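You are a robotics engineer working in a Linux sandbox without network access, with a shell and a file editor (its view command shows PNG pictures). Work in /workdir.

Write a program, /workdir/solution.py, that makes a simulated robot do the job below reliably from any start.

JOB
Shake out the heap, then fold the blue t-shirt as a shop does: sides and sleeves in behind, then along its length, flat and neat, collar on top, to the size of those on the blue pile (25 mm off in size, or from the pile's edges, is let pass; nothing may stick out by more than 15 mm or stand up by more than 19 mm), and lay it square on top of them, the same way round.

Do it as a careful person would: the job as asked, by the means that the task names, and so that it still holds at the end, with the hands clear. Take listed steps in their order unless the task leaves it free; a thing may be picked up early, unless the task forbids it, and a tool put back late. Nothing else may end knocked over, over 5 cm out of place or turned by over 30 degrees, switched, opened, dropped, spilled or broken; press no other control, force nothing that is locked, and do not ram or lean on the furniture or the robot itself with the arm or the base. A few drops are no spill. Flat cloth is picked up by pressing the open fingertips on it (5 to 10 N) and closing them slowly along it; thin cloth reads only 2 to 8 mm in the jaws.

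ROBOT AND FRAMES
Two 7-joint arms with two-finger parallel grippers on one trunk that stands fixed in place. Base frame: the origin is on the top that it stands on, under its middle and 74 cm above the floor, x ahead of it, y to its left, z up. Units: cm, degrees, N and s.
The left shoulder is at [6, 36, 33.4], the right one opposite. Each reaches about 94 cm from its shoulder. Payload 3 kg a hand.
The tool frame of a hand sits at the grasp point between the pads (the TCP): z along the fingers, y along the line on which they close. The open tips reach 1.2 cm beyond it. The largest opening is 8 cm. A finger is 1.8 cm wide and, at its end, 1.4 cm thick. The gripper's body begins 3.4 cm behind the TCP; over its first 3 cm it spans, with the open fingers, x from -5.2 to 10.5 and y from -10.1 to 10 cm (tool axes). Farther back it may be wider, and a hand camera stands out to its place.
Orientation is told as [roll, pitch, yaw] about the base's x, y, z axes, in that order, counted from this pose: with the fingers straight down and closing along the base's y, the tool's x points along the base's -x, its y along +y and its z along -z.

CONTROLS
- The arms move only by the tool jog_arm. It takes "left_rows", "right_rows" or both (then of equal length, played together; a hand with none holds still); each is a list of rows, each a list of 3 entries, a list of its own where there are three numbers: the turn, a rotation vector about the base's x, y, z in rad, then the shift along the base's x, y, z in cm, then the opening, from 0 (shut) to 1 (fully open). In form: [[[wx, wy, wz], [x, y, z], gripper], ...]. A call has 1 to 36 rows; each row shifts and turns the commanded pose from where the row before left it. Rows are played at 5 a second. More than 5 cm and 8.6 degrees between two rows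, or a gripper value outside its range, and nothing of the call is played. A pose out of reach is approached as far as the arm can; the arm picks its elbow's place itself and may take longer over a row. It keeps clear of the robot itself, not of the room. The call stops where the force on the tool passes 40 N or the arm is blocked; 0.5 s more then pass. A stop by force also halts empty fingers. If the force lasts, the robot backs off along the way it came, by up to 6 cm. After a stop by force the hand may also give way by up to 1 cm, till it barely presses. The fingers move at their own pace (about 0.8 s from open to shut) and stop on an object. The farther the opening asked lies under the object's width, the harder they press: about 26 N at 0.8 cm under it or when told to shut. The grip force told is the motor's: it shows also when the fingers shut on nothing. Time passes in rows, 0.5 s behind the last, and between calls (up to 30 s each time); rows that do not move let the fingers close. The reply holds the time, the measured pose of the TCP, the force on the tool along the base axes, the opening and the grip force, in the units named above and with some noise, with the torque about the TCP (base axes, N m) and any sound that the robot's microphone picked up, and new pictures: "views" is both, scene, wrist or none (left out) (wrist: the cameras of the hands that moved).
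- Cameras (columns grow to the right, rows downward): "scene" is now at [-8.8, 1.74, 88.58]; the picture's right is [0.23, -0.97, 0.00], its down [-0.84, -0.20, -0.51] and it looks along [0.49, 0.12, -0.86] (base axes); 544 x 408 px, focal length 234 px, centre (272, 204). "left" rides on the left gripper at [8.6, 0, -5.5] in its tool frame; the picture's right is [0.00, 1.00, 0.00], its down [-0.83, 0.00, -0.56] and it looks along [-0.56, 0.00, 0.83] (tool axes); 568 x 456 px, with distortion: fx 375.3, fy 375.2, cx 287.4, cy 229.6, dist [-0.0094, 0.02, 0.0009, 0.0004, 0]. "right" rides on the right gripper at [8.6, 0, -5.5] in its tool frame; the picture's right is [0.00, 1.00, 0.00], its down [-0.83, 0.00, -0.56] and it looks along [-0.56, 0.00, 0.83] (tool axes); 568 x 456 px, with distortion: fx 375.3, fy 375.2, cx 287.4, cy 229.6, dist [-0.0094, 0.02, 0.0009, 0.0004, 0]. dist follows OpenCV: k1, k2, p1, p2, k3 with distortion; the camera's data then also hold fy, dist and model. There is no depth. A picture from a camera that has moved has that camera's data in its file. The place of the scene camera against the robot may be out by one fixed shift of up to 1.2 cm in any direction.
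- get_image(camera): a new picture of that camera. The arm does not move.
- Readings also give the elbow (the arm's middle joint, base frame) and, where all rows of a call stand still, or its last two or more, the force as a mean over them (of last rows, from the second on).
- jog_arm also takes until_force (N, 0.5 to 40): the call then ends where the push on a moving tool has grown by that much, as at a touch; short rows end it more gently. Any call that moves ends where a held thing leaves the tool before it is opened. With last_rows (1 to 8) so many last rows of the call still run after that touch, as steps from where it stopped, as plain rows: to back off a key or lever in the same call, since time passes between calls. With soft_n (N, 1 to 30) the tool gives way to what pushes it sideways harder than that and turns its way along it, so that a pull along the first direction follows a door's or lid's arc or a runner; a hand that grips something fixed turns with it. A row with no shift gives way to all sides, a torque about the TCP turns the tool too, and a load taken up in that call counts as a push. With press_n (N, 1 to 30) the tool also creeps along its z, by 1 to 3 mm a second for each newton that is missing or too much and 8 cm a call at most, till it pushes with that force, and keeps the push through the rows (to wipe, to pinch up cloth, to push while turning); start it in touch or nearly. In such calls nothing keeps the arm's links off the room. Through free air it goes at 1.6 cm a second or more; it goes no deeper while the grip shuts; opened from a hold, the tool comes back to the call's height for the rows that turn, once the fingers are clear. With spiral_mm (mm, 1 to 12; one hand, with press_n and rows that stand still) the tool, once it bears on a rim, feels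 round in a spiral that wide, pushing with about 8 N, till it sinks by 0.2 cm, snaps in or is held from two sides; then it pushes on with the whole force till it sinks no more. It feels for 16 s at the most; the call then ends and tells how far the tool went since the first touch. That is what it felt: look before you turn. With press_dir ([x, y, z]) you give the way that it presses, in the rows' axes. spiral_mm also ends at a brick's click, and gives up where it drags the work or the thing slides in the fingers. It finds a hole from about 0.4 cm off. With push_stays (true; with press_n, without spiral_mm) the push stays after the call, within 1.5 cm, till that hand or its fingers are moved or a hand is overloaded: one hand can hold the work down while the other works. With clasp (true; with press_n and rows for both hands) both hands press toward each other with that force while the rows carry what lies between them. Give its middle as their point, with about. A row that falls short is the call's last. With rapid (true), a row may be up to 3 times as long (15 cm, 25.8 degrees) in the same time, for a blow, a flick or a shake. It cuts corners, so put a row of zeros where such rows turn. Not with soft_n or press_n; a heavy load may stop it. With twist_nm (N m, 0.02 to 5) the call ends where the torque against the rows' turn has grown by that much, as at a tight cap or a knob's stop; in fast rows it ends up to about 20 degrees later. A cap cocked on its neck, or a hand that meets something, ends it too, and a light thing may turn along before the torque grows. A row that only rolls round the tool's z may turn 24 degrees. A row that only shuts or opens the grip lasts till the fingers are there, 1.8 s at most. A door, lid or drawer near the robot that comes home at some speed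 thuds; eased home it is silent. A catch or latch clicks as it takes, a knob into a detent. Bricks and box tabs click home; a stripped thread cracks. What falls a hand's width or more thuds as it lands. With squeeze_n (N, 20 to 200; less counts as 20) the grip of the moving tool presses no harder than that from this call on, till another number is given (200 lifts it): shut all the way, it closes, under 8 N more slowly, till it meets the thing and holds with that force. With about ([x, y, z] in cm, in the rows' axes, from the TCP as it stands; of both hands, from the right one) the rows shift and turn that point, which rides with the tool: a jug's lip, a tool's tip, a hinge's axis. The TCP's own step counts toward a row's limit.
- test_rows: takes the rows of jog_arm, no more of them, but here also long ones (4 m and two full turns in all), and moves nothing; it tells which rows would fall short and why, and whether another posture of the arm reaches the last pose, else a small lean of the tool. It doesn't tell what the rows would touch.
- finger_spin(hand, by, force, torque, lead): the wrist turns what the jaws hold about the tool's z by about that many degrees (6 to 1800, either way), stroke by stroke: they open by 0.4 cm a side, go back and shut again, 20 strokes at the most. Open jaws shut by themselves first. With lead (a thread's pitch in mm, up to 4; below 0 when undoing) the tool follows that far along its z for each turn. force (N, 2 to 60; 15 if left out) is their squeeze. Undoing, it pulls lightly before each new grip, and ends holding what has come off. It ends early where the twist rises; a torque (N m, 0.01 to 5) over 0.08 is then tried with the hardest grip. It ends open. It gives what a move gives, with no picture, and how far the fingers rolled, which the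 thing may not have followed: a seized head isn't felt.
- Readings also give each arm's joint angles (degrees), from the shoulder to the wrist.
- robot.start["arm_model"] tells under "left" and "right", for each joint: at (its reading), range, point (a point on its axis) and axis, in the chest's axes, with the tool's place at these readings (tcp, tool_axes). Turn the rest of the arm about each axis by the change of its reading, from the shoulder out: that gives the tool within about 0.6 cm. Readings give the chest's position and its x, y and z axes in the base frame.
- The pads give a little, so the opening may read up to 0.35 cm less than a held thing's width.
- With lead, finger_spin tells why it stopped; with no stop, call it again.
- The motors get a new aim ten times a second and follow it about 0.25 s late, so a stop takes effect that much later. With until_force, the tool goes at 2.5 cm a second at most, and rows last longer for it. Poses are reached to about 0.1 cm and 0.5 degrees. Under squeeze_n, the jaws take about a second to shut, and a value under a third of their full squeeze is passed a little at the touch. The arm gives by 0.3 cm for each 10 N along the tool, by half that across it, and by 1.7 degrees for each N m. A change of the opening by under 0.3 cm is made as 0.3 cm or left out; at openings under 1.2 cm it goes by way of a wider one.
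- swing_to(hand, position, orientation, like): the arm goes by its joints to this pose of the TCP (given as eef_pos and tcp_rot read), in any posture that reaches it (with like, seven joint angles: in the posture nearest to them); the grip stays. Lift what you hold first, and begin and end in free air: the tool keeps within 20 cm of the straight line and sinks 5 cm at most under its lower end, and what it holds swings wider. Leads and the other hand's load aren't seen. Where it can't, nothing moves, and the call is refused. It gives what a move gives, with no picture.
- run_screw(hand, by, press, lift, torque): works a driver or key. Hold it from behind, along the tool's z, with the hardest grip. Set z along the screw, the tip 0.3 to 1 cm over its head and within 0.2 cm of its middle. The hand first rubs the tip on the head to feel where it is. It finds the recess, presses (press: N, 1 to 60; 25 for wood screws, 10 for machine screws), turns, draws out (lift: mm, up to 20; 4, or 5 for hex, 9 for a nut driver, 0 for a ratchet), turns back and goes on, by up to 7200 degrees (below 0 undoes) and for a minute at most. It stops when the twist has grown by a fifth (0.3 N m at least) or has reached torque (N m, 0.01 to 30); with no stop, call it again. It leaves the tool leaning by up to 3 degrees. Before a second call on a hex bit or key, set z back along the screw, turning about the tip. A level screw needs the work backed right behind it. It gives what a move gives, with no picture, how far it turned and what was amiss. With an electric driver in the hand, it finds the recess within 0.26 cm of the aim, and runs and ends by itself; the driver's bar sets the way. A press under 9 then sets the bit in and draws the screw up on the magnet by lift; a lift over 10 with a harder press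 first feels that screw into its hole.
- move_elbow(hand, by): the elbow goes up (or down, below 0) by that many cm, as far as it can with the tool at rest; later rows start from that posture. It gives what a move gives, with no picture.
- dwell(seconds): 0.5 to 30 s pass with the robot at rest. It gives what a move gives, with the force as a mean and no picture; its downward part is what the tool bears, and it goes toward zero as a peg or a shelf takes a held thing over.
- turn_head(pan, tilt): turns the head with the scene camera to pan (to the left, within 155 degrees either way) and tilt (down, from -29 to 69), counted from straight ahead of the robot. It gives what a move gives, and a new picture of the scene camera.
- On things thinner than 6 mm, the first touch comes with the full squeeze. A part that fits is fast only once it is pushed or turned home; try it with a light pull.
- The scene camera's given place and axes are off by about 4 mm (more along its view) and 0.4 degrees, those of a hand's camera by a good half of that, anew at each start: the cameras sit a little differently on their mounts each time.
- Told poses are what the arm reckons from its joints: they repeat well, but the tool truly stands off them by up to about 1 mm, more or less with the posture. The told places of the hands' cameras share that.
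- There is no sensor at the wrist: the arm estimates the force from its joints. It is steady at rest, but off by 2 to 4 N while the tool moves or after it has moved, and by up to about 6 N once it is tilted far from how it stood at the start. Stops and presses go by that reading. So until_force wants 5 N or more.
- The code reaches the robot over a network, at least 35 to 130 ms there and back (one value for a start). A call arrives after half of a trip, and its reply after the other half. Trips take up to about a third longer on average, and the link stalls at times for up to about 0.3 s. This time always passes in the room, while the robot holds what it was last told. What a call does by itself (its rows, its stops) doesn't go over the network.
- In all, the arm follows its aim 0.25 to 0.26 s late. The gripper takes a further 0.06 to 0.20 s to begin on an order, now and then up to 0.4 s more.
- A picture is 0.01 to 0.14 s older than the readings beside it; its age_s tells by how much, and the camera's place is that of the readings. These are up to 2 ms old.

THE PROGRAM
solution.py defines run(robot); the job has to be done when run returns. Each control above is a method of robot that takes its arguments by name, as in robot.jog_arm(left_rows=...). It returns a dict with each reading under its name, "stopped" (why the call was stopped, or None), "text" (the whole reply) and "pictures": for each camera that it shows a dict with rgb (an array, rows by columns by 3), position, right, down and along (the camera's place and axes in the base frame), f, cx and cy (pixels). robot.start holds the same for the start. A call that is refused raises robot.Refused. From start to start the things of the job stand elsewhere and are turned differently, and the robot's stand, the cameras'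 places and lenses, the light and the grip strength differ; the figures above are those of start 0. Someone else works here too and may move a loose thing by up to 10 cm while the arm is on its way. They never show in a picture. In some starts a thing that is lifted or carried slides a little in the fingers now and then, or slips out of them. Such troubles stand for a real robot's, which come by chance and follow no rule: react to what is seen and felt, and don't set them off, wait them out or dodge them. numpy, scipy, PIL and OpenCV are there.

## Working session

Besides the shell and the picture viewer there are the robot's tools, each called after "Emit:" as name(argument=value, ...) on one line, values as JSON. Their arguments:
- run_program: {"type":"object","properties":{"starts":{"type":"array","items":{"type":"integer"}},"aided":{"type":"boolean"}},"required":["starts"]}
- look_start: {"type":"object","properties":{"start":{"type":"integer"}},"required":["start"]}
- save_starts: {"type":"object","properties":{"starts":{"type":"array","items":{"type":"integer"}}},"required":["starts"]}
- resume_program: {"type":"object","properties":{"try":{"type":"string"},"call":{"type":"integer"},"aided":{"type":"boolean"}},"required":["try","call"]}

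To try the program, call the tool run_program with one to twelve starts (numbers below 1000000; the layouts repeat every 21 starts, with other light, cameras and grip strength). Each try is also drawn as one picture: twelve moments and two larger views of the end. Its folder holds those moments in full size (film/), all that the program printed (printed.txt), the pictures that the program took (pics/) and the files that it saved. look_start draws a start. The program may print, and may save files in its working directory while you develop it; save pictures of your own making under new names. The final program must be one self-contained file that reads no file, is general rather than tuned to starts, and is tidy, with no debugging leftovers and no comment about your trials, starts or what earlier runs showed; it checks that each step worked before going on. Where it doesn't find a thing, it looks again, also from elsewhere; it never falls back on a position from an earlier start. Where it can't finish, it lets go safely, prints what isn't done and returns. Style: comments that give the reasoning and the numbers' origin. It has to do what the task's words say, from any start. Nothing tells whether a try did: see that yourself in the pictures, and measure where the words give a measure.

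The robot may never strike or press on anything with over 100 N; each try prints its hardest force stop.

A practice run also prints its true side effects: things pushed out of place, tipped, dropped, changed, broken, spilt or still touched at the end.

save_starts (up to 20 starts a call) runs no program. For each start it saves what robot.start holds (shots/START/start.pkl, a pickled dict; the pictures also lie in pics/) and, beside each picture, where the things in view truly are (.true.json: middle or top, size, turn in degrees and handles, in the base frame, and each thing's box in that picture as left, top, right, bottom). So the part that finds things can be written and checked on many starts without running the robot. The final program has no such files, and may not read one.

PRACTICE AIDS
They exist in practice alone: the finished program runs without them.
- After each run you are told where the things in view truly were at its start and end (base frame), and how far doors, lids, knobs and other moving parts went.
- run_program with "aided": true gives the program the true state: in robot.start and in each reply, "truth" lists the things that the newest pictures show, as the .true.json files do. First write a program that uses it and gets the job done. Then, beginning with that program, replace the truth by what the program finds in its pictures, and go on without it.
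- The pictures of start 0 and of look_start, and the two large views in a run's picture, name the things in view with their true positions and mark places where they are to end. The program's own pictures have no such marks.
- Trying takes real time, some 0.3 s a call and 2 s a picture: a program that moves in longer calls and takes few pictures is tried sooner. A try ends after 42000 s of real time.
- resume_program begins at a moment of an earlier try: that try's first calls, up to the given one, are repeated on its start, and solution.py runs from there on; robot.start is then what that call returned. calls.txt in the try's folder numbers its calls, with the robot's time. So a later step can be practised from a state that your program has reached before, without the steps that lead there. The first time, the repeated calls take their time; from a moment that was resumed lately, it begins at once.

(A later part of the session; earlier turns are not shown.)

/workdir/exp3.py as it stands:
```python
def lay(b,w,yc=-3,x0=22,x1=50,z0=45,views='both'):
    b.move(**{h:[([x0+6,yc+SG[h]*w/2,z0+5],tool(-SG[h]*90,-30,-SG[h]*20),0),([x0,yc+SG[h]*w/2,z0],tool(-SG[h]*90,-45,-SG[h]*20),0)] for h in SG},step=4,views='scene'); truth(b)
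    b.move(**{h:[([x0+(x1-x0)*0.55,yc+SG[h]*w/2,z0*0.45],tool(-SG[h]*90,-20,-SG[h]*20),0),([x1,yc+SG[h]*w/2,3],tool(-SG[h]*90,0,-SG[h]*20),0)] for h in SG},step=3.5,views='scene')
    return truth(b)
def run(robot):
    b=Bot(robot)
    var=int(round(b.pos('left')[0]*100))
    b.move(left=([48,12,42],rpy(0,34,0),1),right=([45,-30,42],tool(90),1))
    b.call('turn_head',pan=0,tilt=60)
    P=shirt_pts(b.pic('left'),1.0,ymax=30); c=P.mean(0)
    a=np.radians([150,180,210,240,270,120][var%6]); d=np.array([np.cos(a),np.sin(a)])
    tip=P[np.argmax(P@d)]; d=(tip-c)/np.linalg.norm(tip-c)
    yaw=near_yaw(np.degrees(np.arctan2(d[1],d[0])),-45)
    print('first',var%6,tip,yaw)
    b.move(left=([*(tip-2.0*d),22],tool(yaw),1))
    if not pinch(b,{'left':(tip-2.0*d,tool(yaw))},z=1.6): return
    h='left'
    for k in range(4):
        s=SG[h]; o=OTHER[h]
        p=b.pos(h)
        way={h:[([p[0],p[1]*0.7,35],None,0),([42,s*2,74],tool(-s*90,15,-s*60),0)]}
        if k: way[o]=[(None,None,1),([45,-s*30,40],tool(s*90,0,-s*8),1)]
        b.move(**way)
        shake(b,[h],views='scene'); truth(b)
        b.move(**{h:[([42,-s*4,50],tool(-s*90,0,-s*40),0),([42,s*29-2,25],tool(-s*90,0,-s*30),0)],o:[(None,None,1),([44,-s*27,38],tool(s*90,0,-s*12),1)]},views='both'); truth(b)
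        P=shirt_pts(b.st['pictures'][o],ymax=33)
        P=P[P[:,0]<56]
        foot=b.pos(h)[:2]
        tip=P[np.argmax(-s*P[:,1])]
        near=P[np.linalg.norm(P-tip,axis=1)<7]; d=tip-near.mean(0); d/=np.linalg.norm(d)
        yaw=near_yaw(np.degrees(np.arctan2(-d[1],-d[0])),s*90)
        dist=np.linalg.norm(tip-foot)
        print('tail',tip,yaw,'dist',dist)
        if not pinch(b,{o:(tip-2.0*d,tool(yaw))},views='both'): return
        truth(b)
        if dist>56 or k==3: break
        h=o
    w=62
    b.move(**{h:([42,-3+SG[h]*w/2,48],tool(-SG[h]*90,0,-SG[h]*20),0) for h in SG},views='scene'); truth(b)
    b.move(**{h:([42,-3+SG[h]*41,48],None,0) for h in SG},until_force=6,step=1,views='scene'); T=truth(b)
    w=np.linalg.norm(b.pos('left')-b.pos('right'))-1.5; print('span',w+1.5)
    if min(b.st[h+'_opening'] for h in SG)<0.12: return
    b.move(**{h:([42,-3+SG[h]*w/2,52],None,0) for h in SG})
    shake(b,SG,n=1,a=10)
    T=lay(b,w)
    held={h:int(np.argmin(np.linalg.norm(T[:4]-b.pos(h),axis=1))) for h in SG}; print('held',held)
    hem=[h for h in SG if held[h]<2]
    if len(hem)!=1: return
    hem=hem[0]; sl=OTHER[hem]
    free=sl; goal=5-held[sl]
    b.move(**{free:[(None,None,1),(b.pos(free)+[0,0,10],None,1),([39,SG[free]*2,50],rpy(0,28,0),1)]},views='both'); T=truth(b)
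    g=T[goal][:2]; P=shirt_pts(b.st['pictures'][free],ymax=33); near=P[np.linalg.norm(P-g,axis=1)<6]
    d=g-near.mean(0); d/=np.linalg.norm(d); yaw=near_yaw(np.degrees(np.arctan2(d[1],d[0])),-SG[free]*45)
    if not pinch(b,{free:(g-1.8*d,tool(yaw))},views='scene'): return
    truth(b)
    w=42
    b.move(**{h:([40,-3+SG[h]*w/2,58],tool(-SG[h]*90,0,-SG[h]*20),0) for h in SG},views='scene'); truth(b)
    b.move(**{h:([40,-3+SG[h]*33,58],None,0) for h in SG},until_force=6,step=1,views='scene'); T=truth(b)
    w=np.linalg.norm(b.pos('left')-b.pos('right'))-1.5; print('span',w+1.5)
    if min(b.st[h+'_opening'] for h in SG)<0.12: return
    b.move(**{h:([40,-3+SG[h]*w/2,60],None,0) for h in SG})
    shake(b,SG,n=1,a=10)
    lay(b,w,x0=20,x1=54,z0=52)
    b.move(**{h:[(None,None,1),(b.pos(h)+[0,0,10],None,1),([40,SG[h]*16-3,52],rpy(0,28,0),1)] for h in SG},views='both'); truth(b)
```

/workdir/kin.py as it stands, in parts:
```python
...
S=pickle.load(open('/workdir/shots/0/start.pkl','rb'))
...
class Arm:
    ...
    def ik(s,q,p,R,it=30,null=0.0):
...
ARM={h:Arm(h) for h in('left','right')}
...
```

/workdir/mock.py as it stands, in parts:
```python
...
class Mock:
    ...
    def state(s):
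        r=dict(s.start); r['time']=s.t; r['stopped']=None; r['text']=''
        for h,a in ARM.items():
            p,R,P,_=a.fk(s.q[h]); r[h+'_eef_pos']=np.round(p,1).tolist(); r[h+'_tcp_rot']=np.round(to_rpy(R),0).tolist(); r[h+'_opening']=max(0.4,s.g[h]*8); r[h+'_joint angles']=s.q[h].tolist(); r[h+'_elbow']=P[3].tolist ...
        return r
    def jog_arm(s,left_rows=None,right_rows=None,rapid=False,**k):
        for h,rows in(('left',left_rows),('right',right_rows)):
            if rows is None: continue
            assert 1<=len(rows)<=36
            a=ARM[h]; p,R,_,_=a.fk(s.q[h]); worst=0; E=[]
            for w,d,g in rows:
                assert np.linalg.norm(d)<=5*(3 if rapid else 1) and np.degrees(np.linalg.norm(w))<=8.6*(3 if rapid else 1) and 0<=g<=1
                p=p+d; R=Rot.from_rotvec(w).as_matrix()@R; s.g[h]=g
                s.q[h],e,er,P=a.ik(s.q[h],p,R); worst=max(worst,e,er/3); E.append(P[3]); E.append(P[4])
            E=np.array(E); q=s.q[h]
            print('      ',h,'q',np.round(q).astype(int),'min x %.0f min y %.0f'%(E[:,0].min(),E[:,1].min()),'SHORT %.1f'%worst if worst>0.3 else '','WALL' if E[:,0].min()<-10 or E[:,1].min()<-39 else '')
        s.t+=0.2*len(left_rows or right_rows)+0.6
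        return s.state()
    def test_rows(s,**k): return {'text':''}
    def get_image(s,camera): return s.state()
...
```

View /workdir/pics/a.png

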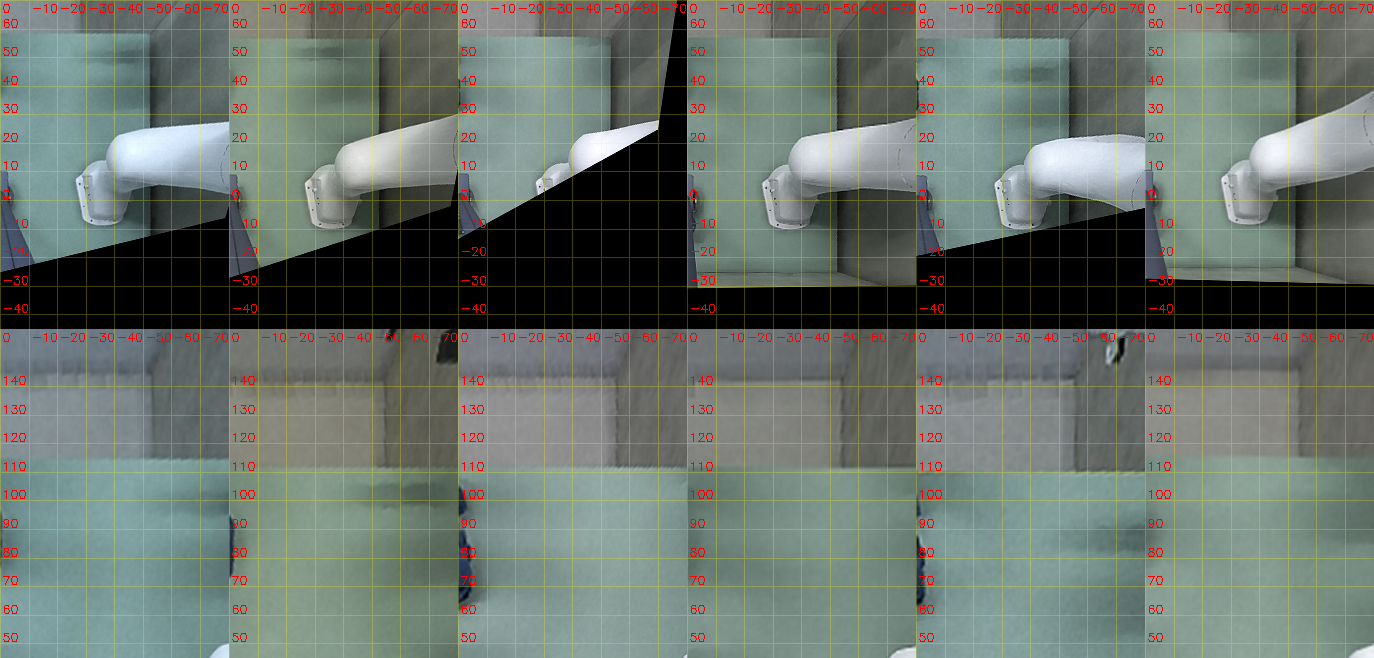

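```bash
cd /workdir; cat > lib1.py <<'E'
import numpy as np, cv2, time
from scipy import ndimage as ndi
from scipy.spatial.transform import Rotation as Rot
R0=np.diag([-1.,1.,-1.])
SG={'left':1,'right':-1}; OTHER={'left':'right','right':'left'}
def rpy(r,p,y): return Rot.from_euler('xyz',[r,p,y],degrees=True).as_matrix()@R0
def to_rpy(R): return Rot.from_matrix(R@R0.T).as_euler('xyz',degrees=True)
def tool(yaw,tx=0,ty=0): return Rot.from_rotvec(np.radians([ty,-tx,0])).as_matrix()@rpy(0,0,yaw)
def near_yaw(yaw,ref): return (yaw-ref+90)%180-90+ref
def rod(w):
    return cv2.Rodrigues(np.asarray(w,float))[0]
def logr(R):
    return cv2.Rodrigues(R)[0].ravel()
class Arm:
    def __init__(s,start,h):
        m=start['arm_model'][h]; c=np.array(start['chest position']); s.h=h
        s.at=np.array(m['at']); s.rng=np.array(m['range']); s.pt=np.array(m['point'])+c
        s.ax=np.array(m['axis']); s.ax/=np.linalg.norm(s.ax,axis=1)[:,None]
        s.tcp=np.array(m['tcp'])+c; s.R=np.array(m['tool_axes']).T
    def fk(s,q):
        R=np.eye(3); t=np.zeros(3); P=np.empty((7,3)); A=np.empty((7,3)); d=np.radians(q-s.at)
        for i in range(7):
            P[i]=R@s.pt[i]+t; A[i]=R@s.ax[i]
            Q=rod(A[i]*d[i]); R=Q@R; t=Q@(t-P[i])+P[i]
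        return R@s.tcp+t,R@s.R,P,A
    def step(s,q,p,R,swivel=0.0):
        x,Q,P,A=s.fk(q)
        e=np.r_[(p-x)/100,logr(R@Q.T)*0.3]
        r=(x-P)/100
        J=np.vstack([(A[:,[1,2,0]]*r[:,[2,0,1]]-A[:,[2,0,1]]*r[:,[1,2,0]]).T,A.T*0.3])
        d=J.T@np.linalg.solve(J@J.T+1e-4*np.eye(6),e)
        if swivel:
            n=np.linalg.svd(J)[2][-1]; v=np.cross(A[:3],P[3]-P[:3]).T@n[:3]
            d+=n*np.radians(swivel)*np.sign(v@np.cross(P[4]-P[0],P[3]-P[0]))
        d*=min(1,0.3/(np.abs(d).max()+1e-9))
        return np.clip(q+np.degrees(d),s.rng[:,0],s.rng[:,1]),P,np.linalg.norm(e)*100
    def follow(s,q,poses):
        room=99; worst=0
        for p,R in poses:
            q,_,_=s.step(q,p,R); q,P,e=s.step(q,p,R)
            room=min(room,P[3,0]+11,P[3,1]+40,(np.minimum(q-s.rng[:,0],s.rng[:,1]-q).min()-2)/2); worst=max(worst,e)
        return q,room-max(0,worst-1.0)*3
    def swivelled(s,q,by):
        p,R,_,_=s.fk(q)
        for _ in range(int(abs(by)//8)): q=s.step(q,p,R,8*np.sign(by))[0]
        for _ in range(2): q=s.step(q,p,R)[0]
        return q
class Bot:
    def __init__(s,robot):
        s.r=robot; s.st=robot.start; s.n=0
        s.arm={h:Arm(ARM_START or s.st,h) for h in SG}
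        s.grip={h:(1.0 if s.st[h+'_opening']>2.5 else 0.0) for h in SG}
    def pos(s,h): return np.array(s.st[h+'_eef_pos'],float)
    def rot(s,h): return rpy(*s.st[h+'_tcp_rot'])
    def q(s,h): return np.array(s.st[h+'_joint angles'],float)
    def call(s,name,**k):
        t=time.time()
        r=getattr(s.r,name)(**k)
        if 'left_eef_pos' in r: s.st=r
        s.n+=1
        st=s.st
        print(s.n,name,'t=%.1f real=%.0f'%(st['time'],time.time()-t),*[x for h in SG for x in (h[0].upper(),st[h+'_eef_pos'],np.round(st[h+'_tcp_rot']).astype(int).tolist(),st[h+'_opening'],'F',st[h+'_wrist_force'],'E',np.round(st[h+'_elbow']).astype(int).tolist())],r.get('stopped') or '')
        return r
    def poses(s,h,way,n):
        p,R=s.pos(h),s.rot(h); out=[]; g0=s.grip[h]
        for (q,Q,g),k in zip(way,n):
            q=p if q is None else np.array(q,float); Q=R if Q is None else Q
            if g is not None: g0=g
            w=logr(Q@R.T)
            out+=[(p+(q-p)*i/k,rod(w*i/k)@R,g0) for i in range(1,k+1)]
            p,R=q,Q
        return out
    def posture(s,h,poses):
        a=s.arm[h]; q=s.q(h); path=[(p,R) for p,R,_ in poses]
        end,room=a.follow(q,path)
        if room>0: return end
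        best=(room,0,q,end)
        for by in (16,-16,32,-32,48,-48):
            q2=a.swivelled(q,by); e2,r2=a.follow(q2,[(s.pos(h),s.rot(h))]+path)
            if min(r2,2)>min(best[0],2)+0.5: best=(r2,by,q2,e2)
            if best[0]>=2: break
        print('   posture',h,'room %.1f -> %.1f by %d'%(room,best[0],best[1]))
        if best[1]:
            if s.pos(h)[2]>10:
                try: s.call('swing_to',hand=h,position=s.pos(h).tolist(),orientation=s.st[h+'_tcp_rot'],like=best[2].tolist())
                except s.r.Refused as e: print('   refused',e)
            else:
                dz=a.fk(best[2])[2][3,2]-a.fk(q)[2][3,2]
                try: s.call('move_elbow',hand=h,by=float(dz))
                except s.r.Refused as e: print('   refused',e)
        return best[3]
    def move(s,left=None,right=None,step=4.8,turn=8.4,least=1,views='none',**k):
        ways={h:(w if isinstance(w,list) else [w]) for h,w in(('left',left),('right',right)) if w is not None}
        m=len(next(iter(ways.values()))); n=[least]*m
        for h,way in ways.items():
            p,R=s.pos(h),s.rot(h)
            for i,(q,Q,g) in enumerate(way):
                q=p if q is None else np.array(q,float); Q=R if Q is None else Q
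                n[i]=max(n[i],int(np.ceil(np.linalg.norm(q-p)/step)),int(np.ceil(np.degrees(np.linalg.norm(logr(Q@R.T)))/turn)))
                p,R=q,Q
        poses={h:s.poses(h,w,n) for h,w in ways.items()}
        ends={h:s.posture(h,poses[h]) for h in ways}
        rows={}
        for h,ps in poses.items():
            p,R=s.pos(h),s.rot(h); rows[h]=[]
            for q,Q,g in ps:
                w=logr(Q@R.T); d=q-p
                w*=min(1,0.149/(np.linalg.norm(w)+1e-9)); d*=min(1,4.99/(np.linalg.norm(d)+1e-9))
                rows[h].append([w.tolist(),d.tolist(),float(g)]); p,R=p+d,rod(w)@R; s.grip[h]=g
        N=sum(n)
        for a in range(0,N,36):
            r=s.call('jog_arm',views=views if a+36>=N else 'none',**{h+'_rows':v[a:a+36] for h,v in rows.items()},**k)
            if r['stopped']: break
        for h in ways: print('   q',h,np.round(s.q(h)).astype(int).tolist(),'pred err',np.round(s.q(h)-ends[h]).astype(int).tolist())
        return r
    def pic(s,cam):
        r=s.r.get_image(camera=cam); s.n+=1; return r['pictures'][cam]
ARM_START=None
def project(c,P):
    P=np.asarray(P,float)-np.asarray(c['position'])
    z=P@np.asarray(c['along']); z=np.where(z<1e-3,1e-3,z)
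    x=P@np.asarray(c['right'])/z; y=P@np.asarray(c['down'])/z
    if 'dist' in c:
        k1,k2,p1,p2,k3=c['dist']; r2=np.minimum(x*x+y*y,2.0); g=1+k1*r2+k2*r2**2+k3*r2**3
        x,y=x*g+2*p1*x*y+p2*(r2+2*x*x),y*g+p1*(r2+2*y*y)+2*p2*x*y
    return np.stack([c['cx']+c['f']*x,c['cy']+c.get('fy',c['f'])*y],-1)
def blue(rgb):
    f=cv2.GaussianBlur(rgb.astype(np.float32),(0,0),0.8); r,g,b=f[...,0],f[...,1],f[...,2]
    m=((b-r)/(b+r+12)>0.27)&((b-g)/(b+g+12)>0.12)
    return ndi.binary_fill_holes(m)
RES=0.25
GX,GY=np.meshgrid(np.arange(70,-10,-RES),np.arange(80,-55,-RES),indexing='ij')
def topmask(c,z=0.5):
    uv=project(c,np.stack([GX,GY,GX*0+z],-1)).astype(np.float32)
    return cv2.remap(blue(c['rgb']).astype(np.uint8),uv[...,0],uv[...,1],cv2.INTER_NEAREST)>0
def shirt_pts(c,z=0.5,ymax=37):
    m=topmask(c,z)&(GY<ymax); m=ndi.binary_opening(m,iterations=2)
    l,n=ndi.label(m)
    k=1+np.argmax(ndi.sum(m,l,range(1,n+1)))
    return np.stack([GX[l==k],GY[l==k]],1)
def truth(b,show=True):
    for t in b.st.get('truth') or []:
        if 'own_corners' in t:
            if show: print('   truth',t['own_corners'],t['neck'],t['lies_open'],t['top_z'])
            return np.array(t['own_corners']+[t['neck']])
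def pinch(b,targets,z=1.35,open_=1.0,views='none',hover=8):
    """targets: {hand:(xy,R)}"""
    way={h:[([*xy,hover],R,open_),([*xy,z+1.2],R,open_),([*xy,z],R,open_)]+[(None,None,open_*(1-k/5)) for k in range(0,6)] for h,(xy,R) in targets.items()}
    r=b.move(**way,views=views)
    if r['stopped']: r=b.move(**{h:[(None,None,0)] for h in targets},least=3)
    return all(b.st[h+'_opening']>0.12 for h in targets)
def shake(b,hs,n=2,a=12,views='none'):
    z=[[0,0,0],[0,0,0],0]
    rows=[[[0,0,0],[0,0,-a],0],z,[[0,0,0],[0,0,a],0],z]*n
    return b.call('jog_arm',**{h+'_rows':rows for h in hs},rapid=True,views=views)
E
python3 - <<'E'
s=open('exp3.py').read()
s=s.replace("def lay(b,w,yc=-3,","def lay(b,w,yc=-1,").replace("-SG[h]*20","-SG[h]*10").replace("[42,-3+","[44,3+").replace("[40,-3+","[44,3+").replace("3+SG[h]*41","3+SG[h]*40")
s=s.replace("right=([45,-30,42],tool(90),1)","right=([47,-28,42],tool(90),1)")
s=s.replace("[42,s*29-2,25]","[44,s*29-1,25]").replace("tool(-s*90,0,-s*30),0)],o","tool(-s*90,0,-s*20),0)],o")
s=s.replace("b.move(**{free:[(None,None,1),(b.pos(free)+[0,0,10],None,1),([39,SG[free]*2,50],rpy(0,28,0),1)]}","b.move(**{free:[(None,None,1),(b.pos(free)+[0,0,10],None,1),([33,SG[free]*5,50],tool(-SG[free]*90,0,SG[free]*25),1)]}")
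s=s.replace("-SG[free]*45)","-SG[free]*90)")
s=s.replace("([40,SG[h]*16-3,52],rpy(0,28,0),1)","([35,SG[h]*24-1,50],tool(-SG[h]*90,-10,SG[h]*8),1)")
open('exp3.py','w').write(s)
s=open('mock.py').read()
s=s.replace("    def test_rows","""    def swing_to(s,hand,position,orientation,like=None):
        s.q[hand]=ARM[hand].ik(like,np.array(position),rpy(*orientation))[0]; s.t+=1.5; return s.state()
    def move_elbow(s,hand,by): s.t+=1; return s.state()
    def test_rows""").replace("E[:,1].min()<-39","E[::2,1].min()<-40.5 or E[:,1].min()<-44")
open('mock.py','w').write(s)
E
cat lib1.py exp3.py > solution.py
python3 - <<'E' | cut -c1-120 | grep -v -E "truth|pred err"
import solution as S, numpy as np, time
from mock import Mock
seq=iter([np.array([[44,10],[44,11],[31,18.]]),np.array([[42,-5],[42,-8.],[42,-10]]),np.array([[42,25],[42,28.],[43,30]]),np.array([[18,5],[19,6.]])])
S.shirt_pts=lambda *a,**k: next(seq)
S.truth=lambda b,show=True: np.array([[50,33,1],[25,0,1],[50,-38,1],[15,8,1],[0,0,0.]])
t=time.time();S.run(Mock());print(time.time()-t)
E
```

```text
       left q [ 18   7   6  96  13 109  25] min x 10 min y 16  
       right q [ 18 -26  -6 132  -3  74 -77] min x 0 min y -39  
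1 jog_arm t=2.8 real=0 L [48.0, 11.9, 42.0] [0, 34, 0] 8.0 F [0.0, 0.0, 0.0] E [17, 32, 64] R [47.0, -27.9, 41.9] [0, 0,
2 turn_head t=4.1 real=0 L [48.0, 11.9, 42.0] [0, 34, 0] 8.0 F [0.0, 0.0, 0.0] E [17, 32, 64] R [47.0, -27.9, 41.9] [0, 
first 0 [31. 18.] -29.981639368849358
       left q [ 25 -30  12 166   8  44  -1] min x -3 min y 16  
4 jog_arm t=5.9 real=0 L [32.7, 17.0, 22.0] [0, 0, -30] 8.0 F [0.0, 0.0, 0.0] E [-3, 38, 65] R [47.0, -27.9, 41.9] [0, 0
       left q [ 32  18  -3 164 -23  -2  22] min x 1 min y 21  
5 jog_arm t=8.9 real=0 L [32.7, 17.1, 1.6] [0, 0, -30] 0.4 F [0.0, 0.0, 0.0] E [21, 27, 61] R [47.0, -27.9, 41.9] [0, 0,
   posture left room -0.1 -> 2.1 by 16
6 move_elbow t=9.9 real=0 L [32.7, 17.1, 1.6] [0, 0, -30] 0.4 F [0.0, 0.0, 0.0] E [21, 27, 61] R [47.0, -27.9, 41.9] [0,
       left q [ 47 -29  -9 110  39  51 -64] min x -8 min y 16  
7 jog_arm t=14.3 real=0 L [42.0, 2.0, 74.0] [25, -59, -104] 0.4 F [0.0, 0.0, 0.0] E [1, 43, 65] R [47.0, -27.9, 41.9] [0
       left q [ 47 -29  -9 110  39  51 -64] min x 0 min y 20  
8 jog_arm t=16.5 real=0 L [42.0, 2.0, 74.0] [25, -59, -104] 0.4 F [0.0, 0.0, 0.0] E [1, 43, 65] R [47.0, -27.9, 41.9] [0
       left q [ 29 -23 -24 156  15  45 -94] min x 1 min y 12  
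       right q [ 17 -28   1 139 -12  73 -68] min x -1 min y -39  
9 jog_arm t=20.1 real=0 L [44.0, 28.0, 25.0] [0, -20, -90] 0.4 F [0.0, 0.0, 0.0] E [3, 42, 65] R [44.0, -27.0, 38.0] [0,
tail [ 42. -10.] 90.0 dist 38.05259518088089
       right q [ 30  26   5 143 -12  12 -43] min x 0 min y -38  
10 jog_arm t=24.1 real=0 L [44.0, 28.0, 25.0] [0, -20, -90] 0.4 F [0.0, 0.0, 0.0] E [3, 42, 65] R [42.0, -8.0, 1.4] [0, 
   posture right room -0.7 -> 1.9 by 16
11 move_elbow t=25.1 real=0 L [44.0, 28.0, 25.0] [0, -20, -90] 0.4 F [0.0, 0.0, 0.0] E [3, 42, 65] R [42.0, -8.0, 1.4] [
       left q [ 21 -28  -7 136 -12  75 -72] min x -1 min y 30  
       right q [ 35 -29  -1 110  46  55 -68] min x -1 min y -41  WALL
12 jog_arm t=29.1 real=0 L [45.0, 30.0, 40.0] [0, 8, -90] 8.0 F [0.0, 0.0, 0.0] E [-1, 40, 65] R [42.0, -2.0, 74.0] [-24
       right q [ 35 -29  -1 110  45  55 -68] min x -2 min y -43  WALL
13 jog_arm t=31.3 real=0 L [45.0, 30.0, 40.0] [0, 8, -90] 8.0 F [0.0, 0.0, 0.0] E [-1, 40, 65] R [42.0, -2.0, 74.0] [-24
   posture right room -0.6 -> 1.6 by -16
14 swing_to t=32.8 real=0 L [45.0, 30.0, 40.0] [0, 8, -90] 8.0 F [0.0, 0.0, 0.0] E [-1, 40, 65] R [42.0, -2.0, 74.0] [-2
       left q [ 22 -27  -3 138 -13  74 -66] min x -1 min y 26  
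       right q [   7  -22   -4  155   25   48 -105] min x -2 min y -38  
15 jog_arm t=36.4 real=0 L [44.0, 27.0, 38.0] [0, 12, -90] 8.0 F [0.0, 0.0, 0.0] E [0, 39, 65] R [44.0, -30.0, 25.0] [0,
tail [43. 30.] -105.9453959009228 dist 60.00833275470999
       left q [  19   21   -3  157   15    3 -105] min x 0 min y 27  
16 jog_arm t=40.2 real=0 L [42.5, 28.0, 1.3] [0, 0, -106] 0.4 F [0.0, 0.0, 0.0] E [24, 30, 60] R [44.0, -30.0, 25.0] [0,
       left q [ 19 -33 -16 128   1  84 -85] min x -4 min y 29  
       right q [  4 -32   2 129  11  82 -86] min x -4 min y -37  
17 jog_arm t=42.8 real=0 L [44.0, 34.0, 48.0] [0, -10, -90] 0.4 F [0.0, 0.0, 0.0] E [-4, 42, 64] R [44.0, -28.0, 48.0] [
       left q [ 16 -33 -23 126  -3  86 -94] min x -4 min y 39  
       right q [  0 -32  -5 128   7  84 -95] min x -4 min y -40  
18 jog_arm t=45.2 real=0 L [44.0, 43.0, 48.0] [0, -10, -90] 0.4 F [0.0, 0.0, 0.0] E [-3, 42, 64] R [44.0, -37.0, 48.0] [
span 80.0
       left q [ 16 -32 -22 120  -2  91 -93] min x -3 min y 42  
       right q [  1 -31  -5 122   8  90 -93] min x -3 min y -39  
19 jog_arm t=46.0 real=0 L [44.0, 42.3, 52.0] [0, -10, -90] 0.4 F [0.0, 0.0, 0.0] E [-3, 42, 64] R [44.0, -36.3, 52.0] [
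       left q [ 16 -32 -22 120  -2  91 -93] min x -4 min y 42  
       right q [  1 -31  -5 122   8  90 -93] min x -4 min y -39  
20 jog_arm t=47.4 real=0 L [44.0, 42.3, 52.0] [0, -10, -90] 0.4 F [0.0, 0.0, 0.0] E [-3, 42, 64] R [44.0, -36.3, 52.0] [
       left q [ 13 -43 -18 138   1 128 -85] min x -9 min y 42  
       right q [ -2 -40  -9 138  -2 128 -97] min x -8 min y -43  
21 jog_arm t=49.4 real=0 L [22.0, 38.2, 45.0] [-46, -9, -86] 0.4 F [0.0, 0.0, 0.0] E [-9, 42, 62] R [22.0, -40.2, 45.0] 
       left q [  17   24  -16  142   49   21 -135] min x -8 min y 32  
       right q [   0   22   -4  143   36   19 -128] min x -8 min y -43  
22 jog_arm t=53.2 real=0 L [50.0, 38.3, 3.0] [0, -10, -90] 0.4 F [0.0, 0.0, 0.0] E [26, 32, 59] R [50.0, -40.3, 3.0] [0,
held {'left': 0, 'right': 2}
       right q [ 22 -15  30 107  -9 106 -42] min x -2 min y -40  
23 jog_arm t=57.0 real=0 L [50.0, 38.3, 3.0] [0, -10, -90] 0.4 F [0.0, 0.0, 0.0] E [26, 32, 59] R [33.0, -5.0, 50.0] [1,
       right q [ 49  28  19 143 -42  14 -37] min x 1 min y -34  
24 jog_arm t=61.4 real=0 L [50.0, 38.3, 3.0] [0, -10, -90] 0.4 F [0.0, 0.0, 0.0] E [26, 32, 59] R [16.5, 7.0, 1.3] [-1, 
       left q [ 31 -28 -13 110   3  94 -70] min x -1 min y 30  
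       right q [  1 -25  14 107  16  95 -74] min x -7 min y -35  
25 jog_arm t=65.0 real=0 L [44.0, 24.0, 58.0] [0, -10, -90] 0.4 F [0.0, 0.0, 0.0] E [0, 42, 65] R [44.0, -18.0, 58.0] [1
       left q [ 27 -31 -22 111  -2  97 -82] min x -1 min y 31  
       right q [ -2 -28   4 110  12  98 -87] min x -2 min y -35  
26 jog_arm t=68.0 real=0 L [44.0, 36.0, 58.0] [0, -10, -90] 0.4 F [0.0, 0.0, 0.0] E [-1, 43, 64] R [44.0, -30.0, 58.0] [
span 66.0
       left q [ 28 -30 -21 107  -1 100 -81] min x -1 min y 40  
       right q [ -2 -27   4 106  12 100 -86] min x -1 min y -35  
27 jog_arm t=68.8 real=0 L [44.0, 35.2, 60.0] [0, -10, -90] 0.4 F [0.0, 0.0, 0.0] E [-1, 43, 65] R [44.0, -29.2, 60.0] [
       left q [ 28 -30 -21 107  -1 100 -81] min x -3 min y 40  
       right q [ -2 -27   4 106  12 100 -86] min x -3 min y -35  
28 jog_arm t=70.2 real=0 L [44.0, 35.2, 60.0] [0, -10, -90] 0.4 F [0.0, 0.0, 0.0] E [-1, 43, 65] R [44.0, -29.2, 60.0] [
       left q [ 25 -46 -16 131  14 134 -67] min x -9 min y 38  
       right q [ -2 -43  -1 130  10 138 -87] min x -10 min y -37  
29 jog_arm t=72.2 real=0 L [20.0, 31.3, 52.0] [-45, -9, -87] 0.4 F [0.0, 0.0, 0.0] E [-9, 45, 61] R [20.0, -33.3, 52.0] 
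       left q [  25   27  -17  135   48   24 -125] min x -8 min y 29  
       right q [  -2   25    6  138   25   17 -111] min x -9 min y -37  
30 jog_arm t=76.4 real=0 L [54.0, 31.2, 3.0] [0, -10, -90] 0.4 F [0.0, 0.0, 0.0] E [26, 29, 58] R [54.0, -33.2, 3.0] [0,
       left q [ 40 -35 -10 124  -7 103 -58] min x -2 min y 25  
       right q [  7 -36  11 126   1 102 -74] min x -6 min y -36  
31 jog_arm t=79.6 real=0 L [35.0, 23.0, 50.0] [-10, 8, -90] 8.0 F [0.0, 0.0, 0.0] E [-2, 44, 64] R [35.0, -25.0, 50.0] [
0.6672191619873047
```

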